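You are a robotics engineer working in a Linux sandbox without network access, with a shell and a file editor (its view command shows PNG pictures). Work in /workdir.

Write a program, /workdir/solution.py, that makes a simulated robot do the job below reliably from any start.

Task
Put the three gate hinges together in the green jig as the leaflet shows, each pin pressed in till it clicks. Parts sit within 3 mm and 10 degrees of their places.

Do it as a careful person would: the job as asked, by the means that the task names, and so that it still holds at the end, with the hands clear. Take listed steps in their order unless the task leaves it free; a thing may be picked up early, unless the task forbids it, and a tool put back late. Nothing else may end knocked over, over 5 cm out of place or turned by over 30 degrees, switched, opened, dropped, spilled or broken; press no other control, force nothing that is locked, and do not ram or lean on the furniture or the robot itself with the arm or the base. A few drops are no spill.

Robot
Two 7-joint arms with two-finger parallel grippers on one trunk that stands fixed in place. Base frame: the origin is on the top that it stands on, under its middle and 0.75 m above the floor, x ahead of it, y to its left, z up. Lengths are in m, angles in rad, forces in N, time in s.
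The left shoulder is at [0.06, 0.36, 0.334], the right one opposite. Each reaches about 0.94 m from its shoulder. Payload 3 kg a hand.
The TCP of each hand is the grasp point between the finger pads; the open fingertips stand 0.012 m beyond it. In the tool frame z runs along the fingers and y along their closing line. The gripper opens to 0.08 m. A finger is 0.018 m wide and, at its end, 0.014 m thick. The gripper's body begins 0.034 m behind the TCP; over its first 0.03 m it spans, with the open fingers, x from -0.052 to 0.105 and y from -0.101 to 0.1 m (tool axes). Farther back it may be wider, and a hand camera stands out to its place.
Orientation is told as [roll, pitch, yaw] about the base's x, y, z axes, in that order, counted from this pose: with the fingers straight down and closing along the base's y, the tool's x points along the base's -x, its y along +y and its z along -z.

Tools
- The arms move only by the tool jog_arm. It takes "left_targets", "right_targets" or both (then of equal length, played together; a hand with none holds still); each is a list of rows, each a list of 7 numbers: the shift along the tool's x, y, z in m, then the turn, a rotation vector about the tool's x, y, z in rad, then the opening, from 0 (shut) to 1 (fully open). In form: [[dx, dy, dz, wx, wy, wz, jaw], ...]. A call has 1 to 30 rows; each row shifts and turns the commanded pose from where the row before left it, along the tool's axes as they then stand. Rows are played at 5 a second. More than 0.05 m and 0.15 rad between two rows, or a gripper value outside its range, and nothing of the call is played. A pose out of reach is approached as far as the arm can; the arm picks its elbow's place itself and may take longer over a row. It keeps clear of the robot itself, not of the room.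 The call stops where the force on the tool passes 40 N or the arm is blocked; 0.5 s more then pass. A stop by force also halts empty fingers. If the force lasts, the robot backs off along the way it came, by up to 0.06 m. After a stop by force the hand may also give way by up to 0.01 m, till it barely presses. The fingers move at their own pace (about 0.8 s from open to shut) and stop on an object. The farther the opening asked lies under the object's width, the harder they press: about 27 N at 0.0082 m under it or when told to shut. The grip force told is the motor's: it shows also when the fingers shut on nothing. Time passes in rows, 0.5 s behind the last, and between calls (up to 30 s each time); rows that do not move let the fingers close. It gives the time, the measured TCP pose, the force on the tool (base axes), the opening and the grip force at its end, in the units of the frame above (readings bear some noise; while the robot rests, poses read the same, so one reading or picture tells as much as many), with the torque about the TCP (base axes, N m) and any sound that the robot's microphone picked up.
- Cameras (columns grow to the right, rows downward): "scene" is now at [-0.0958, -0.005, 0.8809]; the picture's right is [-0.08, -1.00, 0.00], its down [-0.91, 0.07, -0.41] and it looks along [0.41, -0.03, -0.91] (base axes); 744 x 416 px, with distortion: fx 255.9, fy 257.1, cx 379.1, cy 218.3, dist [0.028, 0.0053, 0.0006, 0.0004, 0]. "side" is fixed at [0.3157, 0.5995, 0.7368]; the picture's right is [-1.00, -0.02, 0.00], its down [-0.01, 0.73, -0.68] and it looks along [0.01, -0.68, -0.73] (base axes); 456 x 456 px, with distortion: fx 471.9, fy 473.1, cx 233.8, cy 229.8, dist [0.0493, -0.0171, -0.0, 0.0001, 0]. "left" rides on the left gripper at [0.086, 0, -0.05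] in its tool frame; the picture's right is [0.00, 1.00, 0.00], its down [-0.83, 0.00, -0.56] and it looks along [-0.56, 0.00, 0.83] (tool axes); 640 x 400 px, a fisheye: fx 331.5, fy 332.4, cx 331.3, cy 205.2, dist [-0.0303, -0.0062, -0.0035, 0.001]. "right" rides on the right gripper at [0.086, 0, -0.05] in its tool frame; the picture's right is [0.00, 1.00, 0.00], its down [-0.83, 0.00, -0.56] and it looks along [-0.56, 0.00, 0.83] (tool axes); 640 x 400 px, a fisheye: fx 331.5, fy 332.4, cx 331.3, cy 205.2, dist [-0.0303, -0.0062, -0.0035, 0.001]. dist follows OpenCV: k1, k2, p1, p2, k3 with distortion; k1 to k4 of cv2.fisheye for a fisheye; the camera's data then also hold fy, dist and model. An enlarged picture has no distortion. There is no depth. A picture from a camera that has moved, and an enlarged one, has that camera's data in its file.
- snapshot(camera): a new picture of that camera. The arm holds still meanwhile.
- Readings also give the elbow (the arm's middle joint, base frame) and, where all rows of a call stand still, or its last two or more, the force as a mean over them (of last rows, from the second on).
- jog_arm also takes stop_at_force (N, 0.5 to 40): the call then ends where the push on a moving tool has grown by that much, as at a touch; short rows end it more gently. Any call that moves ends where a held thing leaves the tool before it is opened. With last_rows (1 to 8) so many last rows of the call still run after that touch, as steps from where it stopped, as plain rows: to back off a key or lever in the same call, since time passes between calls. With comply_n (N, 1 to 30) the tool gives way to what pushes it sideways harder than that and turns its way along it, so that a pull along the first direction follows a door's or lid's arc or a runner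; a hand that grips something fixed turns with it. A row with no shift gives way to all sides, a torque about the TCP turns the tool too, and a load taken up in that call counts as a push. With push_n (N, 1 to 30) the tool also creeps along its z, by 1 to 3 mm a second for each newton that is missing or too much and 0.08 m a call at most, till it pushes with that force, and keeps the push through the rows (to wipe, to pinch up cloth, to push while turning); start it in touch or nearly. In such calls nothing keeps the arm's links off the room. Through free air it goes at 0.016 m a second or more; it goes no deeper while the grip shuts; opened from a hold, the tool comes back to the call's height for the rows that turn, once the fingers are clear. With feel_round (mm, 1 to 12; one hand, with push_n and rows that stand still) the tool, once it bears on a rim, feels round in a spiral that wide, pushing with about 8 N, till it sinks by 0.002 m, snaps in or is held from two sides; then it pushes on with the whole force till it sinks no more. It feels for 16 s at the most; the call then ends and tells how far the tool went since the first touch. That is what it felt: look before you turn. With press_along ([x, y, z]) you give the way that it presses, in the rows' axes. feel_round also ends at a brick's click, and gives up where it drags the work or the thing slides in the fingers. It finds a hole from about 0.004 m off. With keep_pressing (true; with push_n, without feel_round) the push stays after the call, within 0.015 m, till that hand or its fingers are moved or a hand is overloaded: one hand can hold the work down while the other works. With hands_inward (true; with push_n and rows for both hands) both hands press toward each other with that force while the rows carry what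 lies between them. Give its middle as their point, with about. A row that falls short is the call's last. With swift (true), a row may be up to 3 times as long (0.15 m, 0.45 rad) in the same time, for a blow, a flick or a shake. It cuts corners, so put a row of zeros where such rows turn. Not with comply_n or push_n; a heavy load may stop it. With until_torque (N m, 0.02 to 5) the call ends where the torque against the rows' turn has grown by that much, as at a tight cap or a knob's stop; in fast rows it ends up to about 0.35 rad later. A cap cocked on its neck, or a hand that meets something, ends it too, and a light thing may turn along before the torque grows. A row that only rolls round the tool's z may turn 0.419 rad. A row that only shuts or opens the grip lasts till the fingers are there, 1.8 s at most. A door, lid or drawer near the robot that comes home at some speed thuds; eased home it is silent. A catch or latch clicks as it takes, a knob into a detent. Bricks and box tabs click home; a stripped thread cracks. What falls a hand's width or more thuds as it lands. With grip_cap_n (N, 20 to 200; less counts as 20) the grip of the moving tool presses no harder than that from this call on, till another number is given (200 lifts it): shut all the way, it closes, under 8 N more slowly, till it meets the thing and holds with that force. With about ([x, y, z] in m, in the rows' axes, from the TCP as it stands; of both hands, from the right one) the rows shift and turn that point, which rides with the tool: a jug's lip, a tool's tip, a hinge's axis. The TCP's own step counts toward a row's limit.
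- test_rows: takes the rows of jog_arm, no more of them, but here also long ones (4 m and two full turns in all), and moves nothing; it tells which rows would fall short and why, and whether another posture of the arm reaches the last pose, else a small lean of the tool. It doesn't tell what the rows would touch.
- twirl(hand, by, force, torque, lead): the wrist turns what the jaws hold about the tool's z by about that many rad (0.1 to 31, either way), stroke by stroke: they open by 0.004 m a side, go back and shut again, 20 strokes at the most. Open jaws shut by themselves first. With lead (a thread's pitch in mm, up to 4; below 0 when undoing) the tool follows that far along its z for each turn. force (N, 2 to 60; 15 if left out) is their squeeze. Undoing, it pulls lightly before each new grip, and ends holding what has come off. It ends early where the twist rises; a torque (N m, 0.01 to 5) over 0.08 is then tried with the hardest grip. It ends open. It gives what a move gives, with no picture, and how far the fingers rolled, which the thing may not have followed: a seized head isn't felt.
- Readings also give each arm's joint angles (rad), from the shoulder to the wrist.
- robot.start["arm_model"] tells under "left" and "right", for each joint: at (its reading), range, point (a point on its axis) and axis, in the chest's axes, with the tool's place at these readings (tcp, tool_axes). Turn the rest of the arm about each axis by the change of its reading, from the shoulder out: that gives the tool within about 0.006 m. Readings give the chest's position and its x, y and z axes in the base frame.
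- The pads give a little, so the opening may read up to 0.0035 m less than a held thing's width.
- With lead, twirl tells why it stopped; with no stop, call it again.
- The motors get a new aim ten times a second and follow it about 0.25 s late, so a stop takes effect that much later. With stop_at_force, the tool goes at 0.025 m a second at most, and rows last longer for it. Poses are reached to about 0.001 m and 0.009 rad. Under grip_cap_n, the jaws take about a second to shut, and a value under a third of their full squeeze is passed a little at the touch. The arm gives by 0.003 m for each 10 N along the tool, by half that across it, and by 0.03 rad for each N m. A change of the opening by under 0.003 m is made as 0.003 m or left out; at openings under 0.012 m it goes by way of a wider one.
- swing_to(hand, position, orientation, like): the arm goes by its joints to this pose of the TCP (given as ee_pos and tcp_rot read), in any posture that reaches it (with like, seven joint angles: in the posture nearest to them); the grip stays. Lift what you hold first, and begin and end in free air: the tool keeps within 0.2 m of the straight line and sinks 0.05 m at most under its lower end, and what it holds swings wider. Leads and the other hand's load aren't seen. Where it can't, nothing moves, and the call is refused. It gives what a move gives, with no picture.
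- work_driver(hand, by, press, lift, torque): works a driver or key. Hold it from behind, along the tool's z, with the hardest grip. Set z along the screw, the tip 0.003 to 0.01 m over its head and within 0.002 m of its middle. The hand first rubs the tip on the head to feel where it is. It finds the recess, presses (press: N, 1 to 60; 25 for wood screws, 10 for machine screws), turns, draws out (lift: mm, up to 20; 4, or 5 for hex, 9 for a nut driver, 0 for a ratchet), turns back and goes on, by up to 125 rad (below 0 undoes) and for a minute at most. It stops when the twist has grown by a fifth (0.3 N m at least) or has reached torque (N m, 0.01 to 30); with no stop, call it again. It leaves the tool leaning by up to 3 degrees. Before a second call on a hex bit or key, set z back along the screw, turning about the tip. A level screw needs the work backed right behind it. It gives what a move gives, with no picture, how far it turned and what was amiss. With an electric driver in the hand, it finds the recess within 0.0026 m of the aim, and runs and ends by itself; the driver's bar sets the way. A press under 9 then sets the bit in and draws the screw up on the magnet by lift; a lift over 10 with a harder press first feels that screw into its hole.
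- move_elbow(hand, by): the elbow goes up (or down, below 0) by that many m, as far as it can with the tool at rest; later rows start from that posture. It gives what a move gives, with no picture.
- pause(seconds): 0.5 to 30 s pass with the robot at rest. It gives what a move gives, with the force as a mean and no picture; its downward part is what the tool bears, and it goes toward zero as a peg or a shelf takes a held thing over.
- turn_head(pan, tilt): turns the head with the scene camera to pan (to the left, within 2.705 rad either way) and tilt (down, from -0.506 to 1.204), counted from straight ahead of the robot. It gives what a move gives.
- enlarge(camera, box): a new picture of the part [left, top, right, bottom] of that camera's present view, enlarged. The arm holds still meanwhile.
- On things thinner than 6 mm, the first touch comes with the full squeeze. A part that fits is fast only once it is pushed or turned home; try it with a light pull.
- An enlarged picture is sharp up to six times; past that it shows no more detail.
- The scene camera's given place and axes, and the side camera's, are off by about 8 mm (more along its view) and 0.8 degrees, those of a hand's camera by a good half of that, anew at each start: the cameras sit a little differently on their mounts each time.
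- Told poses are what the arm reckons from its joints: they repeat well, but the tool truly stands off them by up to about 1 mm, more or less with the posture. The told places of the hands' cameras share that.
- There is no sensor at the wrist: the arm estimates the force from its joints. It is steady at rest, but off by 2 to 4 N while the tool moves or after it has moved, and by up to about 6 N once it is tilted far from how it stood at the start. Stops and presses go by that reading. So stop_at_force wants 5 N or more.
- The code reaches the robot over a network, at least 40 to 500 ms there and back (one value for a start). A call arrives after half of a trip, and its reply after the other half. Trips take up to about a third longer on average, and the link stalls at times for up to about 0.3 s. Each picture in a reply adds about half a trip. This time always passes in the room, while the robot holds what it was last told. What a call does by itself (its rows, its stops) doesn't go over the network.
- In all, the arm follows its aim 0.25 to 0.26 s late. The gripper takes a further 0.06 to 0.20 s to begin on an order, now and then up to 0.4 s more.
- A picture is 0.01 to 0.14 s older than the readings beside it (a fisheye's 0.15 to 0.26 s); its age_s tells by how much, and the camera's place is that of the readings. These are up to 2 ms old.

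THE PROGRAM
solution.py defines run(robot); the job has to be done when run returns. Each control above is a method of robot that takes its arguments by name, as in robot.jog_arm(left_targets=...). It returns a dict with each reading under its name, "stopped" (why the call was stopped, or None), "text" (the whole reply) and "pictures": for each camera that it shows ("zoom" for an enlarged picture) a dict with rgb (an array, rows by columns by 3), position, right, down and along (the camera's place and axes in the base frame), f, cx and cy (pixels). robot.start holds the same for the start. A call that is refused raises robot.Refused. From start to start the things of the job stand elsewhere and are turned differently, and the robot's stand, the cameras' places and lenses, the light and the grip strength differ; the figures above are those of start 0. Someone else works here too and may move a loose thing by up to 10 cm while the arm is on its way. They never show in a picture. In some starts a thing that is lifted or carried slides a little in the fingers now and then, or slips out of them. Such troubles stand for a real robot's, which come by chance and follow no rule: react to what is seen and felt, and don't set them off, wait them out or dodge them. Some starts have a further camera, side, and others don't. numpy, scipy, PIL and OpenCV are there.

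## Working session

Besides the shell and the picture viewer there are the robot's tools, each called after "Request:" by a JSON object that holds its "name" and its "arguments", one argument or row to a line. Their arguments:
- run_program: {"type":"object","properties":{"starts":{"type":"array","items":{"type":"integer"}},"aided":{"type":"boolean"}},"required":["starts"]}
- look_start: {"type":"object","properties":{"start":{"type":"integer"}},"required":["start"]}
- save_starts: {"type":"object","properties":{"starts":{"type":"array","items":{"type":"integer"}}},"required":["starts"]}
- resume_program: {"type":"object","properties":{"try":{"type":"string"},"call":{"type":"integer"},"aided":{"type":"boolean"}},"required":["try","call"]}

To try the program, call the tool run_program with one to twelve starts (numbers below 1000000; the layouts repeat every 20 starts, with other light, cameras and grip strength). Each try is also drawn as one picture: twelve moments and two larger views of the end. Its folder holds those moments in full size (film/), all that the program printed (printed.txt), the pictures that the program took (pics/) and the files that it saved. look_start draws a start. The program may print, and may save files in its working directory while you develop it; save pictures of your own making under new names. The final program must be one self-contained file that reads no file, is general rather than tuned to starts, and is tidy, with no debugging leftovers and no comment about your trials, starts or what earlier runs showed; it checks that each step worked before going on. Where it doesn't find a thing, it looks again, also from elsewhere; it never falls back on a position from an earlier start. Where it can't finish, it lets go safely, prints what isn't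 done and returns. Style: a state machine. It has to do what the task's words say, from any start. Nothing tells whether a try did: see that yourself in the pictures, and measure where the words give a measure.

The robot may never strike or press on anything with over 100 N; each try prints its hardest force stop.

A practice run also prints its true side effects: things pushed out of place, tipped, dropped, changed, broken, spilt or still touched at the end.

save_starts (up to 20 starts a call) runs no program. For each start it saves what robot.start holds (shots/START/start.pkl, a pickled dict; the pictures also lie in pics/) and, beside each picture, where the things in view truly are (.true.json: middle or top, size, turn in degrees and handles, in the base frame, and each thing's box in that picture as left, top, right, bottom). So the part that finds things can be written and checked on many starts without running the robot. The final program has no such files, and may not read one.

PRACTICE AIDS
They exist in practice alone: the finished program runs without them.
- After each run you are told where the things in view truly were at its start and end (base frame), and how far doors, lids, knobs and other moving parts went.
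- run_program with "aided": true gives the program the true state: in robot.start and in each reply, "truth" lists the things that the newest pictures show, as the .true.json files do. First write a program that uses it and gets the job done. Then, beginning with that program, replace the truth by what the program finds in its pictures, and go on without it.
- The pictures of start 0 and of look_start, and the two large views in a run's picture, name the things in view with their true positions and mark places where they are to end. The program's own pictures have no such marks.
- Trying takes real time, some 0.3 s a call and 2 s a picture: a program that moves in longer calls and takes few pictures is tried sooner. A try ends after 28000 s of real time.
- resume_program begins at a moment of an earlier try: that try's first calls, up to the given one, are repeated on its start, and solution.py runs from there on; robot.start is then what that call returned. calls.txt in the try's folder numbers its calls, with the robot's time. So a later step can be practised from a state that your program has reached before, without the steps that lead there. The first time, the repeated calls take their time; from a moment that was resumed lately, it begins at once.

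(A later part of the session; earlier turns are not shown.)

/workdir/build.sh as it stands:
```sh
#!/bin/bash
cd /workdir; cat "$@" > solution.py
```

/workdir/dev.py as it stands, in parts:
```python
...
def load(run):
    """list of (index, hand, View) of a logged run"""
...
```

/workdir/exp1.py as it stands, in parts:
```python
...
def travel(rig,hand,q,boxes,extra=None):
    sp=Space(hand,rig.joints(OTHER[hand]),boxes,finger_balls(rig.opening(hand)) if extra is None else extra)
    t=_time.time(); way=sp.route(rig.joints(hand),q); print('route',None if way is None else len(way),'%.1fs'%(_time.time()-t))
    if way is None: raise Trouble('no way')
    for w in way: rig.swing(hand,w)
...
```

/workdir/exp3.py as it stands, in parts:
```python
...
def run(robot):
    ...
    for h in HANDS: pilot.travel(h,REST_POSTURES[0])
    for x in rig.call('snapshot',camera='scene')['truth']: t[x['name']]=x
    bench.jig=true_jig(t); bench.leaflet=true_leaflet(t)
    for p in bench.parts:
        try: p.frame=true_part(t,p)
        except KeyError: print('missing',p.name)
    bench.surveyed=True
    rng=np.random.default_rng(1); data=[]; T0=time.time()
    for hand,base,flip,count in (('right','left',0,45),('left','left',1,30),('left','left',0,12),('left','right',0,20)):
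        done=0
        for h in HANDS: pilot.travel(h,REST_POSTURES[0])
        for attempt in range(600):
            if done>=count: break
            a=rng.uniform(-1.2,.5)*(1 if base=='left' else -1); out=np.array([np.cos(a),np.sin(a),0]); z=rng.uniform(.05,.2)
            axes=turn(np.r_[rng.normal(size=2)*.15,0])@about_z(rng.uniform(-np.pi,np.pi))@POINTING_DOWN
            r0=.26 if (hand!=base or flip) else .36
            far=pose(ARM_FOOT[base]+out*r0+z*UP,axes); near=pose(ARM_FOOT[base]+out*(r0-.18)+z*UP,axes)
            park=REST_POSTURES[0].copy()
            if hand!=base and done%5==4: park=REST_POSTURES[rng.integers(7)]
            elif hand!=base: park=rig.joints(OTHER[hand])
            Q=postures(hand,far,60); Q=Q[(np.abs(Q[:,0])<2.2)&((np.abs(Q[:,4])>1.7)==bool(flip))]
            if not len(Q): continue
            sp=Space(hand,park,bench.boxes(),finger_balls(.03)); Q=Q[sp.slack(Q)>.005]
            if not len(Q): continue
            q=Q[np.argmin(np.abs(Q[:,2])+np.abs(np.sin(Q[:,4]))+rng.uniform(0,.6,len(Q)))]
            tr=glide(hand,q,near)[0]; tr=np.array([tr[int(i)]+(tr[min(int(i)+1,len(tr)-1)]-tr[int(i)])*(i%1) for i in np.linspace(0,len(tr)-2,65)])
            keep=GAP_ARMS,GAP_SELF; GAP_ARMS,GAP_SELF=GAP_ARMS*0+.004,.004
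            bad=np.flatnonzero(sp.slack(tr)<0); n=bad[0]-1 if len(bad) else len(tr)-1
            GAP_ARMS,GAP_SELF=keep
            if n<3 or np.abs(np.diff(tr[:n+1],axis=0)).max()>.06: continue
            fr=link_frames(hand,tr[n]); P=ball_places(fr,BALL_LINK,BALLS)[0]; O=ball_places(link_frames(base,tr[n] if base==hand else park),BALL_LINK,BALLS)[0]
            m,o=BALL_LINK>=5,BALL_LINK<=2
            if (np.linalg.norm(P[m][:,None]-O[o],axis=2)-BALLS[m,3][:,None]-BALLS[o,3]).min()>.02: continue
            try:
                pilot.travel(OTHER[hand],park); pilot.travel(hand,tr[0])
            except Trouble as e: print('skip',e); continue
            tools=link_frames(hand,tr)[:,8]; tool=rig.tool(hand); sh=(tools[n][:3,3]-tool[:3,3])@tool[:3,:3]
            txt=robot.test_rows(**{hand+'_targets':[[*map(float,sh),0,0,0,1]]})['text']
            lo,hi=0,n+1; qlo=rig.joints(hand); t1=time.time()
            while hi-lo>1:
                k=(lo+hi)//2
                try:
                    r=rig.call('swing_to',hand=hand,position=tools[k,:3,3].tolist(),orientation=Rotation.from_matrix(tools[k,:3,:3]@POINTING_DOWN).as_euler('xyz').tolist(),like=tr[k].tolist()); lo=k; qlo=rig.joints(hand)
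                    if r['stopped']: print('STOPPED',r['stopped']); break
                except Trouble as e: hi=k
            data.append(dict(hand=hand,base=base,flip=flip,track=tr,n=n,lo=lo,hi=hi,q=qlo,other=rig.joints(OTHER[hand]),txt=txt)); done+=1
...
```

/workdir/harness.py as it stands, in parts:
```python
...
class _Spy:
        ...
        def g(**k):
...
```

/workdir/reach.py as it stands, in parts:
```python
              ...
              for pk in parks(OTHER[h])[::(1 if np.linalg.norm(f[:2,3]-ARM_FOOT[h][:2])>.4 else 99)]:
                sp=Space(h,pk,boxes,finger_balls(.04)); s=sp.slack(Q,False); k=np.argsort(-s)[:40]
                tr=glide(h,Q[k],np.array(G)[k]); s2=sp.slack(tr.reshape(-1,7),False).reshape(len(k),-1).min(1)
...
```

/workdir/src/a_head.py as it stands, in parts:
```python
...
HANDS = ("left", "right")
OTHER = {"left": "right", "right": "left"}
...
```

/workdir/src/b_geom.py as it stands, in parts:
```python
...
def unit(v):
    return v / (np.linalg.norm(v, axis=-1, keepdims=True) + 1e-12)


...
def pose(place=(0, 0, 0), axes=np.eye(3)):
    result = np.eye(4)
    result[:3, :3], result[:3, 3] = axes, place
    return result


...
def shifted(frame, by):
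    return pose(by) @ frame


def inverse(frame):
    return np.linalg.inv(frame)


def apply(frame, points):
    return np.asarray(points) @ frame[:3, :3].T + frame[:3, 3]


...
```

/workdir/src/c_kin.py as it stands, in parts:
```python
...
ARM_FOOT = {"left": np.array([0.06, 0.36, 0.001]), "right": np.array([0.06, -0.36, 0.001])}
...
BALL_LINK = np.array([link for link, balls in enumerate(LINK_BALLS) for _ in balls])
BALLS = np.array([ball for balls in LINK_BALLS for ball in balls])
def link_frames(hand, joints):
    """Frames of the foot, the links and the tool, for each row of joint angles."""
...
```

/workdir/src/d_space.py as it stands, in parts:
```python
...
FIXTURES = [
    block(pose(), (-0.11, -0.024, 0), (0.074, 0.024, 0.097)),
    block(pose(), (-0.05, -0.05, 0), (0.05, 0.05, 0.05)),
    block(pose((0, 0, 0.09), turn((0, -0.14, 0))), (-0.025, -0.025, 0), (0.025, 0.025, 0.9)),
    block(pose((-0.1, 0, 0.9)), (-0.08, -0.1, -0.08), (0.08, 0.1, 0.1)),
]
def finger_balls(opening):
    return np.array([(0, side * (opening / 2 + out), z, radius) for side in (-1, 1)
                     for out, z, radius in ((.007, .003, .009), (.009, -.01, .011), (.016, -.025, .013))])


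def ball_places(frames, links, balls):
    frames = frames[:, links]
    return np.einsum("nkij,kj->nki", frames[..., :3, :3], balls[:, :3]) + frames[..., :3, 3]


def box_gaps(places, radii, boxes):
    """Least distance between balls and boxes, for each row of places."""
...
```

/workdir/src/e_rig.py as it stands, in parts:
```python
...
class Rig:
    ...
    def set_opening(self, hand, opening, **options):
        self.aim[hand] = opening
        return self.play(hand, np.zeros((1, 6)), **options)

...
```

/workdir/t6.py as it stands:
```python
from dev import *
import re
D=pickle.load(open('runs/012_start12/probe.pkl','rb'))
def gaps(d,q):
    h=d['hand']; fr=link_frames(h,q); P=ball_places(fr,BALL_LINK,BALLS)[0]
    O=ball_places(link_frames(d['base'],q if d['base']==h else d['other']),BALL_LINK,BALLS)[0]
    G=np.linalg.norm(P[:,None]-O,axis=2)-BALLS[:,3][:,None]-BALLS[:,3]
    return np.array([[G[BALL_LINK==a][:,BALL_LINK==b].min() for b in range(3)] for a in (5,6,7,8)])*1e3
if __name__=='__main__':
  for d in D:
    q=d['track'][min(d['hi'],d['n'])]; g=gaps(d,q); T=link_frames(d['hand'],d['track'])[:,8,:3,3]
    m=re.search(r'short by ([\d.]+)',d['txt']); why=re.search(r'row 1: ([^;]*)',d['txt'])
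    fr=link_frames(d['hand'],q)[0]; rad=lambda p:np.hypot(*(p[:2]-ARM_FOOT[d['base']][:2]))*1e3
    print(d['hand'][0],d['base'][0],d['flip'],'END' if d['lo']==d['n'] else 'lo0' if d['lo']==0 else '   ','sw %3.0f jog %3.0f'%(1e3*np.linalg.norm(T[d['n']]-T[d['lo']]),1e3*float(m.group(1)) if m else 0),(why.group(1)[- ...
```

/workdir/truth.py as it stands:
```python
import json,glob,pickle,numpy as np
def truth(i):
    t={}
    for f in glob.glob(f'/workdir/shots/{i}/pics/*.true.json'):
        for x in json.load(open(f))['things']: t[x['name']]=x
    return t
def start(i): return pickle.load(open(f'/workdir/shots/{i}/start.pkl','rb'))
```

```bash
cd /workdir && cat > t8.py <<'E'
from t6 import *
rows=[]
for d in D:
    if d['base']==d['hand']: continue
    q=d['track'][min(d['hi'],d['n'])]; T=link_frames(d['hand'],d['track'])[:,8,:3,3]
    m=re.search(r'short by ([\d.]+)',d['txt']); sw=1e3*np.linalg.norm(T[d['n']]-T[d['lo']]); jog=1e3*float(m.group(1)) if m else 0
    f=link_frames(d['hand'],q)[0]; o=link_frames(d['base'],d['other'])[0]
    rows.append((sw-jog>6 and d['lo']>0,d['hand'][0],inverse(o[1])@f,d))
for B,h,f,d in sorted(rows,key=lambda r:(r[0],np.arctan2(r[2][5,1,3],r[2][5,0,3]))):
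    w=f[5,:3,3]*1e3; e=f[4,:3,3]*1e3; u=unit(e-w); t=f[7,:3,3]*1e3
    print('B' if B else ' ',h,'wrist r %3.0f az %4.0f z %4.0f'%(np.hypot(*w[:2]),np.degrees(np.arctan2(w[1],w[0])),w[2]),'fore',u.round(2),'  l7 r %3.0f az %4.0f z %4.0f'%(np.hypot(*t[:2]),np.degrees(np.arctan2(t[1],t[0])),t[2]))
E
python3 t8.py
```

```text
  r wrist r 269 az -108 z  -58 fore [-0.58 -0.34  0.74]   l7 r 186 az -101 z  -45
  r wrist r 273 az -107 z   -9 fore [-0.51 -0.5   0.7 ]   l7 r 196 az  -96 z   -1
  r wrist r 261 az -102 z  -16 fore [-0.54 -0.48  0.69]   l7 r 194 az  -87 z  -17
  r wrist r 255 az  -96 z    1 fore [-0.5  -0.6   0.63]   l7 r 193 az  -80 z  -14
  r wrist r 244 az  -94 z  -25 fore [-0.62 -0.44  0.65]   l7 r 189 az  -76 z  -16
  r wrist r 250 az  -93 z  -44 fore [-0.25 -0.63  0.74]   l7 r 180 az  -78 z  -46
  r wrist r 300 az  -91 z  -84 fore [-0.18 -0.54  0.82]   l7 r 234 az  -78 z  -71
  r wrist r 240 az  -88 z  -50 fore [-0.59 -0.47  0.66]   l7 r 190 az  -68 z  -36
  r wrist r 274 az  -78 z   29 fore [-0.07 -0.75  0.65]   l7 r 187 az  -75 z   35
  r wrist r 276 az  -73 z   79 fore [-0.52 -0.83  0.21]   l7 r 218 az  -58 z   68
  r wrist r 260 az  -60 z   48 fore [ 0.14 -0.78  0.61]   l7 r 173 az  -60 z   62
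  r wrist r 242 az  -58 z  -58 fore [ 0.02 -0.67  0.74]   l7 r 160 az  -50 z  -51
  r wrist r 268 az  -55 z  -69 fore [ 0.16 -0.62  0.77]   l7 r 195 az  -44 z  -40
  r wrist r 238 az  -52 z  -29 fore [ 0.09 -0.72  0.69]   l7 r 154 az  -44 z  -33
  l wrist r 230 az  -40 z    5 fore [0.65 0.74 0.18]   l7 r 232 az  -62 z   -4
  r wrist r 212 az  -39 z    1 fore [ 0.37 -0.69  0.62]   l7 r 137 az  -23 z    2
  r wrist r 214 az  -37 z  -68 fore [-0.44 -0.81  0.38]   l7 r 214 az  -13 z  -66
  r wrist r 250 az  -37 z  -33 fore [ 0.22 -0.68  0.7 ]   l7 r 164 az  -31 z  -38
  r wrist r 219 az  -35 z   -2 fore [ 0.22 -0.75  0.62]   l7 r 162 az  -15 z  -11
  l wrist r 218 az  -33 z  -33 fore [0.76 0.6  0.24]   l7 r 192 az  -57 z  -41
  r wrist r 229 az  -31 z   31 fore [ 0.31 -0.75  0.58]   l7 r 197 az   -9 z   25
  r wrist r 259 az  -17 z  -55 fore [ 0.2  -0.72  0.67]   l7 r 193 az   -4 z  -31
  r wrist r 210 az  -17 z   18 fore [ 0.31 -0.79  0.52]   l7 r 180 az    8 z   14
  r wrist r 207 az  -11 z  -29 fore [ 0.08 -0.91  0.41]   l7 r 193 az   14 z  -40
  r wrist r 203 az    9 z  -29 fore [ 0.33 -0.85  0.4 ]   l7 r 201 az   34 z  -25
  l wrist r 244 az    9 z  -30 fore [0.5  0.54 0.68]   l7 r 205 az  -11 z  -26
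  l wrist r 196 az   11 z  -39 fore [0.12 0.9  0.41]   l7 r 193 az  -15 z  -45
  l wrist r 291 az   18 z  -45 fore [0.47 0.44 0.77]   l7 r 211 az   10 z  -40
  l wrist r 213 az   37 z  -78 fore [-0.21  0.79  0.57]   l7 r 206 az   13 z  -65
  l wrist r 223 az   39 z  -59 fore [-0.53  0.74  0.41]   l7 r 252 az   19 z  -65
  l wrist r 225 az   50 z   79 fore [-0.05  0.88  0.48]   l7 r 174 az   31 z   58
  l wrist r 231 az   54 z  -78 fore [0.04 0.67 0.74]   l7 r 158 az   39 z  -69
  l wrist r 276 az   56 z  -76 fore [0.07 0.6  0.79]   l7 r 200 az   45 z  -74
  l wrist r 244 az   59 z   63 fore [-0.43  0.81  0.41]   l7 r 222 az   38 z   54
  l wrist r 255 az   60 z  -50 fore [0.1  0.66 0.75]   l7 r 168 az   58 z  -57
  l wrist r 263 az   67 z  -26 fore [-0.22  0.68  0.7 ]   l7 r 177 az   62 z  -19
B r wrist r 252 az  -93 z  -25 fore [-0.54 -0.53  0.66]   l7 r 208 az  -74 z  -19
B r wrist r 263 az  -67 z    2 fore [-0.42 -0.69  0.59]   l7 r 233 az  -48 z   11
B r wrist r 258 az  -64 z   42 fore [-0.45 -0.74  0.5 ]   l7 r 223 az  -45 z   29
B r wrist r 259 az  -59 z    5 fore [-0.62 -0.73  0.27]   l7 r 234 az  -39 z   24
B r wrist r 247 az  -56 z  -34 fore [-0.71 -0.6   0.37]   l7 r 252 az  -37 z  -59
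B r wrist r 257 az  -56 z   54 fore [-0.55 -0.72  0.43]   l7 r 242 az  -36 z   67
B r wrist r 248 az  -50 z   -4 fore [-0.41 -0.79  0.44]   l7 r 244 az  -30 z   14
B r wrist r 247 az  -50 z   18 fore [-0.4  -0.82  0.41]   l7 r 213 az  -30 z    1
B r wrist r 246 az  -50 z   46 fore [-0.47 -0.79  0.38]   l7 r 223 az  -29 z   44
B r wrist r 222 az  -47 z   59 fore [-0.13 -0.89  0.43]   l7 r 162 az  -27 z   62
B r wrist r 239 az  -45 z   -4 fore [-0.47 -0.78  0.4 ]   l7 r 233 az  -24 z  -28
B r wrist r 219 az  -43 z   43 fore [ 0.08 -0.85  0.53]   l7 r 159 az  -23 z   45
B r wrist r 227 az  -36 z   44 fore [-0.25 -0.88  0.41]   l7 r 214 az  -14 z   36
B r wrist r 210 az  -33 z  -17 fore [ 0.04 -0.82  0.57]   l7 r 165 az  -10 z  -28
B r wrist r 221 az  -32 z   31 fore [-0.02 -0.87  0.5 ]   l7 r 192 az   -9 z   27
B l wrist r 200 az  -24 z    4 fore [0.6 0.7 0.4]   l7 r 189 az  -50 z   -4
B r wrist r 204 az  -19 z   11 fore [-0.26 -0.93  0.27]   l7 r 217 az    5 z    5
B r wrist r 203 az  -13 z   24 fore [-0.03 -0.93  0.36]   l7 r 208 az   11 z   18
B r wrist r 198 az  -11 z   -4 fore [-0.07 -0.92  0.38]   l7 r 206 az   12 z  -37
B r wrist r 198 az   -9 z   14 fore [-0.   -0.94  0.34]   l7 r 203 az   17 z    9
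B r wrist r 189 az    3 z   41 fore [ 0.24 -0.91  0.34]   l7 r 186 az   30 z   41
B r wrist r 201 az   15 z   12 fore [ 0.36 -0.89  0.27]   l7 r 201 az   40 z    6
B r wrist r 204 az   17 z   32 fore [ 0.28 -0.94  0.21]   l7 r 223 az   41 z   30
B l wrist r 223 az   34 z  -43 fore [-0.54  0.78  0.31]   l7 r 241 az   12 z  -35
B l wrist r 226 az   34 z   13 fore [-0.25  0.86  0.44]   l7 r 222 az   12 z    7
B l wrist r 237 az   41 z    8 fore [-0.21  0.84  0.5 ]   l7 r 218 az   19 z   -6
B l wrist r 258 az   61 z  -16 fore [-0.41  0.71  0.57]   l7 r 233 az   41 z   -1
B l wrist r 263 az   64 z   -6 fore [-0.43  0.69  0.58]   l7 r 250 az   45 z  -31
B l wrist r 261 az   67 z   25 fore [-0.48  0.68  0.55]   l7 r 225 az   48 z   34
```

```bash
cd /workdir && cat > t9.py <<'E'
exec(open('t8.py').read().split('for B,h,f,d in sorted')[0])
from scipy.optimize import differential_evolution
S=[]
for B,h,f,d in rows:
    o=inverse(link_frames(d['base'],d['other'])[0,1])
    acc=o@link_frames(d['hand'],d['track'][d['lo']])[0] if d['lo']>0 else None
    S.append((B,f,acc))
def dist(f,p):
    a=apply(f[5],np.linspace((p[0],p[1],p[2]),(p[3],p[4],-.3),25)); b=np.linspace((0,-p[5],p[7]),(0,p[6],p[7]),13)
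    return np.linalg.norm(a[:,None]-b,axis=2).min()
def cost(p,show=False):
    ref=np.array([dist(f,p) for B,f,a in S if B]); acc=np.array([dist(a,p) for B,f,a in S if a is not None]); R=np.median(ref)
    if show: print('ref',np.sort(ref*1e3).round()); print('acc',np.sort(acc*1e3).round())
    return np.abs(ref-R).mean()+np.maximum(0,R-acc).sum()/len(ref)
cost([0,0,0,0,0,.075,.075,0],True)
r=differential_evolution(cost,[(-.05,.05),(-.1,.1),(-.2,.05),(-.1,.1),(-.1,.1),(0,.15),(0,.15),(-.1,.1)],maxiter=40,popsize=10,seed=0); print(r.x,r.fun); cost(r.x,True)
E
python3 t9.py
```

```text
ref [179. 180. 181. 183. 183. 184. 188. 191. 191. 193. 194. 194. 195. 195. 195. 196. 196. 196. 196. 196. 197. 197. 198. 198. 198. 199. 199. 200. 206.]
acc [174. 174. 178. 181. 181. 182. 183. 183. 183. 184. 185. 185. 187. 188. 190. 190. 190. 191. 193. 193. 193. 194. 194. 195. 195. 195. 197. 197. 197. 197. 197. 198. 198. 199. 199. 199. 199. 199. 200.
 200. 200. 200. 201. 201. 202. 202. 202. 203. 205. 205. 205. 206. 206. 208. 208. 210. 219. 223. 224. 233. 243. 245. 255. 283.]
[ 0.027  0.005  0.017  0.096  0.014  0.072  0.084 -0.002] 0.0056364644027997
ref [178. 181. 181. 186. 186. 188. 188. 188. 189. 189. 189. 190. 190. 190. 190. 191. 191. 191. 192. 193. 193. 194. 194. 195. 195. 195. 196. 198. 198.]
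acc [176. 179. 180. 183. 184. 185. 187. 188. 189. 190. 190. 190. 191. 191. 191. 191. 191. 192. 192. 192. 192. 192. 192. 193. 193. 193. 193. 194. 194. 194. 195. 196. 197. 197. 197. 197. 198. 198. 200.
 200. 201. 202. 202. 205. 205. 207. 207. 211. 211. 215. 216. 216. 218. 218. 221. 222. 237. 241. 244. 252. 255. 264. 272. 304.]
```

```bash
cd /workdir && cat > t10.py <<'E'
from t6 import *
from scipy.optimize import differential_evolution
F,A=[],[]
for d in D:
    T=link_frames(d['hand'],d['track'])[:,8]; m=re.search(r'short by ([\d.]+)',d['txt']); jog=float(m.group(1)) if m else 0
    base=inverse(pose(ARM_FOOT[d['base']])); out=unit(T[0,:3,3]-T[d['n'],:3,3]); t=base@shifted(T[d['n']],out*jog)
    sw=np.linalg.norm(T[d['n'],:3,3]-T[d['lo'],:3,3]); g=gaps(d,d['track'][d['lo']])
    if 'body' in d['txt'] and min(g[1,1:].min(),g[2,1:].min())>33 and g[3,1]>16 and abs(sw-jog)<.006: F.append(t)
    A.append(t)
F,A=np.array(F),np.array(A); print(len(F))
def segs(T,a,b,n=21): return np.einsum('nij,kj->nki',T[:,:3,:3],np.linspace(a,b,n))+T[:,None,:3,3]
def near(P,a,b):
    a,b=np.array(a),np.array(b); s=np.clip((P-a)@(b-a)/((b-a)@(b-a)+1e-12),0,1); return np.linalg.norm(P-a-s[...,None]*(b-a),axis=-1).min(-1)
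def dist(T,p):
    a,b=(p[0],0,p[1]),(p[2],0,p[3])
    return np.minimum(near(segs(T,(p[4],-p[5],p[6]),(p[4],p[5],p[6])),a,b),np.minimum(near(segs(T,(0,-p[7],p[8]),(0,p[7],p[8]),2),a,b)+p[9],near(segs(T,(.086,0,-.05),(p[11],0,-.06),3),a,b)+p[10]))
def cost(p,show=False):
    ref,acc=dist(F,p),dist(A,p); R=np.median(ref)
    if show: print('ref',np.sort(ref*1e3).round()); print('acc',np.sort(acc*1e3).round()[:50])
    return np.abs(ref-R).mean()+np.maximum(0,R-acc).sum()/len(ref)
for seed in range(2):
  r=differential_evolution(cost,[(-.05,.06),(0,.15),(-.15,.03),(0,.15),(-.02,.03),(0,.11),(-.12,-.03),(0,.06),(-.03,.01),(0,.06),(0,.06),(0,.09)],maxiter=250,popsize=12,seed=seed); print(r.x,r.fun); cost(r.x,True)
E
python3 t10.py
```

```text
25
[-0.002  0.084 -0.019  0.086  0.001  0.082 -0.038  0.022  0.008  0.001  0.     0.04 ] 0.0059787085637328825
ref [120. 124. 127. 128. 128. 130. 130. 131. 131. 131. 131. 131. 131. 132. 134. 135. 135. 136. 137. 137. 137. 138. 138. 139. 140.]
acc [120. 121. 122. 124. 127. 127. 128. 128. 129. 130. 130. 131. 131. 131. 131. 131. 131. 131. 131. 132. 132. 133. 134. 135. 135. 136. 137. 137. 137. 137. 138. 138. 138. 138. 139. 139. 139. 140. 140.
 140. 140. 141. 141. 142. 143. 143. 144. 144. 144. 144.]
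[ 0.001  0.082 -0.026  0.013  0.002  0.081 -0.038  0.029  0.009  0.002  0.     0.06 ] 0.006014270468757184
ref [119. 123. 125. 125. 126. 127. 128. 129. 129. 129. 129. 129. 129. 131. 133. 134. 135. 135. 135. 135. 135. 135. 136. 138. 139.]
acc [119. 121. 122. 123. 125. 125. 125. 126. 127. 128. 128. 129. 129. 129. 129. 129. 129. 129. 129. 131. 132. 132. 133. 134. 134. 135. 135. 135. 135. 135. 135. 135. 136. 137. 137. 138. 138. 138. 139.
 139. 139. 140. 141. 141. 141. 142. 142. 142. 143. 143.]
```

```bash
cd /workdir && python3 - <<'E'
s=open('exp3.py').read()
s=s.replace("(('right','left',0,45),('left','left',1,30),('left','left',0,12),('left','right',0,20))","(('right','pole',0,25),('left','pole',0,25))")
s=s.replace("a=rng.uniform(-1.2,.5)*(1 if base=='left' else -1)","a=rng.uniform(-.9,.9)").replace("z=rng.uniform(.05,.2)","z=rng.uniform(.04,.14)").replace("rng.normal(size=2)*.15","rng.normal(size=2)*.1")
s=s.replace("r0=.26 if (hand!=base or flip) else .36","r0=.24").replace("ARM_FOOT[base]+","")
s=s.replace("if hand!=base and done%5==4","if 0")
a=s.index("            fr=link_frames(hand,tr[n])"); b=s.index("            try:\n                pilot.travel(OTHER")
s=s[:a]+"            if box_gaps(ball_places(link_frames(hand,tr[n]),BALL_LINK,BALLS),BALLS[:,3],FIXTURES)[0]>.012: continue\n"+s[b:]
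s=s.replace("finger_balls(.03)","finger_balls(.04)").replace("    rng=np","    for h in HANDS: rig.set_opening(h,.04)\n    rng=np").replace("0,0,0,1]]","0,0,0,.5]]")
open('exp4.py','w').write(s)
E
./build.sh src/[a-i]_*.py devlib.py exp4.py harness.py
```

```text
(no output)
```

Request:
{"name": "run_program", "arguments": {
  "starts": [7],
  "aided": true
}}

```text
start 7: the program ran to its end; ended at 624 s after 465 calls; force stops 0; side effects: none; picture: runs/013_start7/film.png
truly, at the start (base frame, m): hinge jig middle [0.317, -0.014, 0.014], turned 80.0 degrees; small lower leaf middle [0.229, 0.222, 0.032], turned -102.0 degrees; small nylon washer middle [0.226, -0.374, 0.023], turned -87.0 degrees; small upper leaf middle [0.388, 0.331, 0.039], turned -102.0 degrees; medium lower leaf middle [0.261, 0.358, 0.036], turned -102.0 degrees; medium nylon washer middle [0.22, -0.254, 0.023], turned -87.0 degrees; medium upper leaf middle [0.37, 0.263, 0.043], turned -102.0 degrees; large lower leaf middle [0.25, 0.289, 0.039], turned -102.0 degrees; large nylon washer middle [0.223, -0.314, 0.023], turned -87.0 degrees; large upper leaf middle [0.352, 0.196, 0.048], turned -102.0 degrees; small hinge pin middle [0.303, -0.31, 0.037], turned 3.0 degrees; medium hinge pin middle [0.306, -0.37, 0.037], turned 3.0 degrees; large hinge pin middle [0.3, -0.25, 0.037], turned 3.0 degrees; hinge leaflet middle [0.566, -0.107, 0.133], turned -85.0 degrees; hinge leaf board middle [0.306, 0.277, 0.006], turned -102.0 degrees; hinge pin board middle [0.263, -0.312, 0.014], turned -87.0 degrees
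truly, at the end (base frame, m): hinge jig middle [0.317, -0.014, 0.014], turned 80.0 degrees; small lower leaf middle [0.229, 0.222, 0.032], turned -102.0 degrees; small nylon washer middle [0.226, -0.374, 0.023], turned -87.0 degrees; small upper leaf middle [0.388, 0.331, 0.039], turned -102.0 degrees; medium lower leaf middle [0.261, 0.358, 0.036], turned -102.0 degrees; medium nylon washer middle [0.22, -0.254, 0.023], turned -87.0 degrees; medium upper leaf middle [0.37, 0.263, 0.043], turned -102.0 degrees; large lower leaf middle [0.25, 0.289, 0.039], turned -102.0 degrees; large nylon washer middle [0.223, -0.314, 0.023], turned -87.0 degrees; large upper leaf middle [0.352, 0.196, 0.048], turned -102.0 degrees; small hinge pin middle [0.303, -0.31, 0.037], turned 3.0 degrees; medium hinge pin middle [0.306, -0.37, 0.037], turned 3.0 degrees; large hinge pin middle [0.3, -0.25, 0.037], turned 3.0 degrees; hinge pin board middle [0.263, -0.312, 0.014], turned -87.0 degrees; hinge leaf board middle [0.306, 0.277, 0.006], turned -102.0 degrees; hinge leaflet middle [0.566, -0.107, 0.133], turned -85.0 degrees
 0.074], 'like': [1.808, 0.147, -1.174, 2.968, -1.649, -0.217, -0.349]}
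  [369] swing_to REFUSED it found no way there; nothing moved {'position': [0.194, 0.141, 0.074], 'like': [1.808, 0.147, -1.174, 2.968, -1.649, -0.217, -0.349]}
  [371] swing_to REFUSED it found no way there; nothing moved {'position': [0.194, 0.141, 0.074], 'like': [1.808, 0.147, -1.174, 2.968, -1.649, -0.217, -0.349]}
  [373] swing_to REFUSED it found no way there; nothing moved {'position': [0.194, 0.141, 0.074], 'like': [1.808, 0.147, -1.174, 2.968, -1.649, -0.217, -0.349]}
  [375] swing_to REFUSED it found no way there; nothing moved {'position': [0.194, 0.141, 0.074], 'like': [1.808, 0.147, -1.174, 2.968, -1.649, -0.217, -0.349]}
  [376] swing_to REFUSED it found no way there; nothing moved {'position': [0.247, 0.107, 0.073], 'like': [1.74, 0.169, -1.029, 2.877, -1.438, -0.087, -0.592]}
skip swing_to was refused: it found no way there; nothing moved
PROBE left pole 0 37 37 swing short 0.000 dq 0.00 4s every row is in reach
  [389] swing_to REFUSED it found no way there; nothing moved {'position': [0.106, -0.055, 0.096], 'like': [1.356, 0.148, 0.107, 2.608, -0.245, 0.484, 0.445]}
  [393] swing_to REFUSED it found no way there; nothing moved {'position': [0.109, -0.056, 0.096], 'like': [1.353, 0.151, 0.105, 2.603, -0.246, 0.486, 0.44]}
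PROBE left pole 0 57 41 swing short 0.045 dq 0.02 3s every row is in reach
PROBE left pole 0 44 44 swing short 0.000 dq 0.01 4s every row is in reach
  [408] swing_to REFUSED it found no way there; nothing moved {'position': [0.119, -0.053, 0.074], 'like': [1.754, 0.22, -0.293, 2.619, -0.003, 0.379, -0.016]}
  [409] swing_to REFUSED it found no way there; nothing moved {'position': [0.127, -0.056, 0.074], 'like': [1.74, 0.229, -0.295, 2.605, 0.002, 0.383, -0.037]}
  [410] swing_to REFUSED it found no way there; nothing moved {'position': [0.132, -0.059, 0.074], 'like': [1.73, 0.235, -0.296, 2.596, 0.005, 0.387, -0.05]}
PROBE left pole 0 44 33 swing short 0.031 dq 0.01 2s every row is in reach
PROBE left pole 0 39 39 swing short 0.000 dq 0.02 4s every row is in reach
PROBE left pole 0 46 46 swing short 0.000 dq 0.25 5s every row is in reach
PROBE left pole 0 51 51 swing short 0.000 dq 0.06 4s every row is in reach
PROBE left pole 0 47 47 swing short 0.000 dq 0.08 4s every row is in reach
PROBE left pole 0 36 36 swing short 0.000 dq 0.04 4s every row is in reach
PROBE left pole 0 48 48 swing short 0.000 dq 0.02 4s every row is in reach
real time 378 s
```

```bash
cd /workdir; cat > t11.py <<'E'
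from dev import *
import re
D=pickle.load(open('runs/013_start7/probe.pkl','rb'))
pole=np.linspace((0,0,.09),(-.11,0,.88),80)
for d in D:
    q=d['track'][min(d['hi'],d['n'])]; fr=link_frames(d['hand'],q); T=link_frames(d['hand'],d['track'])[:,8,:3,3]
    P=ball_places(fr,BALL_LINK,BALLS); r=BALLS[:,3]
    g=[min(box_gaps(P[:,BALL_LINK==l],r[BALL_LINK==l],FIXTURES)[0],1)*1e3 for l in range(3,9)]
    fore=apply(fr[0,5],np.linspace((0,0,0),(0,0,-.3),30)); fd=np.linalg.norm(fore[:,None]-pole,axis=2).min()
    m=re.search(r'short by ([\d.]+)',d['txt'])
    print(d['hand'][0],'END' if d['lo']==d['n'] else 'lo0' if d['lo']==0 else '   ','sw %3.0f jog %3.0f'%(1e3*np.linalg.norm(T[d['n']]-T[d['lo']]),1e3*float(m.group(1)) if m else 0),np.round(g),'fore %.0f'%(fd*1e3),fr[0,8,:3,3],q.round(1))
E
python3 t11.py | sort -k2,2 -s; grep -c REFUSED runs/013_start7/printed.txt; grep -B6 -A1 "^skip" runs/013_start7/printed.txt | cut -c1-220 | head -70
```

```text
l     sw  48 jog   0 [204. 107.  87.  51.  68.  34.] fore 130 [ 0.109 -0.061  0.116] [ 1.6  0.1 -0.1  2.6 -0.   0.5  0.2]
l     sw  25 jog   0 [206. 111.  92.  48.  55.  17.] fore 131 [ 0.11  -0.045  0.105] [ 1.5  0.1 -0.1  2.6 -0.2  0.5  0.3]
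l     sw   6 jog   0 [208. 124.  91.  47.  15.   6.] fore 135 [ 0.114 -0.045  0.051] [ 1.   0.3  0.4  2.7  0.3 -0.1 -1.8]
l     sw   3 jog   0 [206. 105.  84.  48.   6.  57.] fore 127 [ 0.089 -0.045  0.111] [ 1.4  0.1  0.1  2.6  0.1  0.7 -2.1]
l     sw  45 jog   0 [206. 107.  89.  47.  56.  34.] fore 130 [ 0.109 -0.056  0.096] [ 1.4  0.2  0.1  2.6 -0.2  0.5  0.4]
l     sw  31 jog   0 [174.  83.  72.  55.  78.  28.] fore 135 [ 0.132 -0.059  0.074] [ 1.7  0.2 -0.3  2.6  0.   0.4 -0. ]
r END sw   0 jog   0 [183.  89.   4.  84.  81.  72.] fore 157 [0.198 0.004 0.135] [-0.1 -0.3  1.5  2.8  0.6  0.4  2. ]
r END sw   0 jog   0 [148. 151.  57. 121.  55.   5.] fore 210 [ 0.186 -0.016  0.053] [ 1.4  0.2 -0.2  2.8 -0.3  0.2 -3.3]
r END sw   0 jog   0 [131. 102.   6.  89. 112.  69.] fore 160 [0.151 0.11  0.099] [ 1.5  0.2 -0.1  2.5 -0.2  0.4  1.5]
r END sw   0 jog   0 [141.  59.  15.  33.  30.   4.] fore 138 [ 0.098 -0.043  0.041] [ 2.1  0.2 -0.4  2.9  0.6 -0.  -1. ]
r END sw   0 jog   0 [187. 131.  23.  95.  86.   4.] fore 178 [ 0.146 -0.068  0.082] [-0.2 -0.1  1.5  2.9  0.1  0.5  2. ]
r END sw   0 jog   0 [197. 189.  83.  66.  58.   5.] fore 201 [ 0.109 -0.055  0.066] [ 0.1  0.1  1.1  2.9 -0.6  0.3  0.1]
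r END sw   0 jog   0 [230. 235.  70. 128.  59.   5.] fore 220 [0.161 0.007 0.055] [ 0.3  0.4  0.9  2.6 -0.6  0.5 -3.3]
r END sw   0 jog   0 [174. 141.   7.  85.  24.  10.] fore 163 [0.125 0.004 0.071] [ 0.9  0.1  0.4  2.8  0.1  0.2 -3.1]
r END sw   0 jog   0 [163. 108.   6.  53.  97.  25.] fore 126 [0.121 0.069 0.1  ] [1.3 0.1 0.2 2.6 0.8 0.3 0.1]
r END sw   0 jog   0 [188. 200. 116. 118.  55.   6.] fore 247 [ 0.174 -0.075  0.053] [ 0.8  0.1  0.2  2.9 -0.6  0.2 -2.6]
r END sw   0 jog   0 [177. 133.   4.  83.  79.  31.] fore 159 [0.134 0.036 0.101] [ 1.4  0.1  0.   2.8 -0.1  0.2  0.3]
r END sw   0 jog   0 [231. 120.   5.  88.  63.  33.] fore 160 [ 0.104 -0.099  0.133] [ 0.2 -0.6  1.2  2.9  0.9  1.1 -3.2]
r END sw   0 jog   0 [123. 109.  14.  77.  52.   5.] fore 162 [0.136 0.028 0.043] [ 1.4  0.3 -0.1  2.8 -0.2  0.  -1.1]
r END sw   0 jog   0 [184. 142.   4.  86.  87.  54.] fore 163 [0.133 0.014 0.102] [ 1.1  0.   0.3  2.8  0.1  0.3 -1.5]
r END sw   0 jog   0 [162. 121.   4.  85. 104.  33.] fore 154 [0.133 0.087 0.114] [ 1.3  0.1  0.1  2.6  0.1  0.4 -0.7]
r END sw   0 jog   0 [173. 135.   6.  85. 101.  64.] fore 160 [0.141 0.031 0.09 ] [ 1.1  0.1  0.2  2.7  0.2  0.3 -2.3]
r END sw   0 jog   0 [234. 133.   4.  87.  67.  57.] fore 166 [ 0.151 -0.058  0.121] [ 0.4 -0.4  1.2  3.   1.   0.4  2. ]
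r END sw   0 jog   0 [197. 159.   6.  86.  77.  43.] fore 165 [ 0.102 -0.035  0.094] [ 2.4 -0.1 -0.9  2.9  0.4  0.4 -1.9]
r END sw   0 jog   0 [185. 107.   5.  85. 112.  27.] fore 164 [ 0.166 -0.072  0.082] [-0.3 -0.1  1.8  3.   1.1  0.1 -0.4]
r END sw   0 jog   0 [114. 102.   5.  81. 103.  90.] fore 150 [0.15  0.111 0.062] [ 1.4  0.3  0.   2.5  0.2  0.2 -2.9]
r END sw   0 jog   0 [138. 136.   5.  84.  70.   8.] fore 155 [0.134 0.073 0.042] [1.  0.4 0.3 2.6 0.  0.2 1.1]
r END sw   0 jog   0 [159. 169.  90. 115.  85.   6.] fore 228 [ 0.189 -0.049  0.049] [ 1.3  0.2 -0.2  2.8 -0.6  0.2  0.3]
r END sw   0 jog   0 [191. 146.   6.  86.  89.  72.] fore 162 [0.132 0.017 0.119] [ 1.3 -0.   0.1  2.8  0.2  0.4 -2.6]
r END sw   0 jog   0 [190.  87.   5.  90. 126. 105.] fore 154 [ 0.173 -0.102  0.083] [-0.1 -0.6  1.6  2.9  1.3  0.7 -2.4]
r END sw   0 jog   0 [170. 162.  31. 114.  89.   5.] fore 189 [ 0.159 -0.002  0.058] [ 0.9  0.2  0.4  2.7 -0.   0.3  0.1]
l END sw   0 jog   0 [220. 148. 135.  74.  68.   5.] fore 185 [0.126 0.019 0.077] [ 1.2  0.1  0.1  2.9 -0.2  0.1 -2.8]
l END sw   0 jog   0 [210. 115.  71.  10.  13.   6.] fore 114 [ 0.075 -0.051  0.122] [ 1.6  0.  -0.1  2.7 -0.4  0.4  0.6]
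l END sw   0 jog   0 [217. 134. 104.  51.  45.   6.] fore 148 [ 0.114 -0.022  0.111] [ 1.7  0.  -0.3  2.8 -0.3  0.4 -0.6]
l END sw   0 jog   0 [256. 179. 127.  79.  74.   6.] fore 173 [0.106 0.033 0.133] [ 1.3 -0.2  0.2  3.   0.5  0.3 -0.6]
l END sw   0 jog   0 [221. 147. 137. 102.  94.   6.] fore 190 [ 0.175 -0.011  0.067] [ 1.2  0.2  0.1  2.8  0.1 -0.1 -0.6]
l END sw   0 jog   0 [186. 102.  96.  73.  67.   4.] fore 169 [0.156 0.006 0.065] [ 2.   0.2 -0.7  2.8 -0.1  0.2 -2.6]
l END sw   0 jog   0 [192.  94.  84.  37.   5.  14.] fore 140 [0.088 0.031 0.072] [ 1.8  0.1 -0.1  2.9  0.8 -0.  -1.3]
l END sw   0 jog   0 [222. 155. 146. 117.  96.   7.] fore 206 [0.159 0.091 0.046] [1.2 0.1 0.1 3.  0.4 0.2 1.6]
l END sw   0 jog   0 [193. 118. 115.  98.  93.   5.] fore 198 [0.175 0.055 0.071] [ 2.5  0.2 -1.1  3.   0.1  0.1 -3.1]
l END sw   0 jog   0 [219. 137. 125.  75.  51.   6.] fore 179 [0.111 0.057 0.045] [1.1 0.2 0.3 2.9 0.1 0.1 1.1]
l END sw   0 jog   0 [220. 142. 117.  59.  61.   5.] fore 166 [0.124 0.014 0.117] [ 0.6 -0.1  0.8  2.9 -0.1  0.3  2. ]
l END sw   0 jog   0 [168.  70.  61.  37.  47.   5.] fore 126 [ 0.118 -0.067  0.088] [ 2.1  0.2 -0.7  2.7 -0.2  0.1 -3. ]
l END sw   0 jog   0 [219. 126.  95.  51.  70.   6.] fore 135 [ 0.104 -0.053  0.097] [ 0.9  0.1  0.5  2.7  0.2  0.3 -3.5]
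l END sw   0 jog   0 [217. 137. 122.  77.  81.   5.] fore 165 [0.13  0.011 0.082] [1.3 0.1 0.  2.8 0.  0.3 1.4]
l END sw   0 jog   0 [218. 137. 110.  61.   4.  47.] fore 155 [0.11  0.016 0.101] [ 0.7 -0.   0.7  2.9  0.2  0.3 -2. ]
l END sw   0 jog   0 [249. 170. 112.  66.   7.  61.] fore 156 [0.095 0.019 0.138] [ 1.5 -0.2 -0.1  2.8  0.2  0.6 -1.6]
l END sw   0 jog   0 [212. 122.  95.  51.   5.  38.] fore 138 [ 0.103 -0.032  0.092] [ 1.2  0.1  0.3  2.8  0.1  0.2 -2.2]
l END sw   0 jog   0 [207. 116. 101.  68.  73.   5.] fore 150 [ 0.133 -0.039  0.084] [ 1.5  0.2 -0.1  2.7 -0.2  0.4  1.3]
l END sw   0 jog   0 [213. 122.  91.  47.  76.   4.] fore 134 [ 0.105 -0.006  0.135] [ 0.4 -0.2  1.1  2.8  0.6  0.6  0.5]
26
  [260] swing_to REFUSED it found no way there; nothing moved {'position': [0.218, 0.1, 0.077], 'like': [-0.648, 0.192, 1.39, 2.968, -0.815, 0.179, -0.543]}
  [262] swing_to REFUSED it found no way there; nothing moved {'position': [0.218, 0.1, 0.077], 'like': [-0.648, 0.192, 1.39, 2.968, -0.815, 0.179, -0.543]}
  [264] swing_to REFUSED it found no way there; nothing moved {'position': [0.218, 0.1, 0.077], 'like': [-0.648, 0.192, 1.39, 2.968, -0.815, 0.179, -0.543]}
  [266] swing_to REFUSED it found no way there; nothing moved {'position': [0.218, 0.1, 0.077], 'like': [-0.648, 0.192, 1.39, 2.968, -0.815, 0.179, -0.543]}
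  [268] swing_to REFUSED it found no way there; nothing moved {'position': [0.218, 0.1, 0.077], 'like': [-0.648, 0.192, 1.39, 2.968, -0.815, 0.179, -0.543]}
  [269] swing_to REFUSED it found no way there; nothing moved {'position': [0.225, 0.086, 0.076], 'like': [-0.483, 0.196, 1.266, 2.923, -0.761, 0.209, -0.494]}
skip swing_to was refused: it found no way there; nothing moved
PROBE left pole 0 44 44 swing short 0.000 dq 0.04 4s every row is in reach
--
  [367] swing_to REFUSED it found no way there; nothing moved {'position': [0.194, 0.141, 0.074], 'like': [1.808, 0.147, -1.174, 2.968, -1.649, -0.217, -0.349]}
  [369] swing_to REFUSED it found no way there; nothing moved {'position': [0.194, 0.141, 0.074], 'like': [1.808, 0.147, -1.174, 2.968, -1.649, -0.217, -0.349]}
  [371] swing_to REFUSED it found no way there; nothing moved {'position': [0.194, 0.141, 0.074], 'like': [1.808, 0.147, -1.174, 2.968, -1.649, -0.217, -0.349]}
  [373] swing_to REFUSED it found no way there; nothing moved {'position': [0.194, 0.141, 0.074], 'like': [1.808, 0.147, -1.174, 2.968, -1.649, -0.217, -0.349]}
  [375] swing_to REFUSED it found no way there; nothing moved {'position': [0.194, 0.141, 0.074], 'like': [1.808, 0.147, -1.174, 2.968, -1.649, -0.217, -0.349]}
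  [376] swing_to REFUSED it found no way there; nothing moved {'position': [0.247, 0.107, 0.073], 'like': [1.74, 0.169, -1.029, 2.877, -1.438, -0.087, -0.592]}
skip swing_to was refused: it found no way there; nothing moved
PROBE left pole 0 37 37 swing short 0.000 dq 0.00 4s every row is in reach
```

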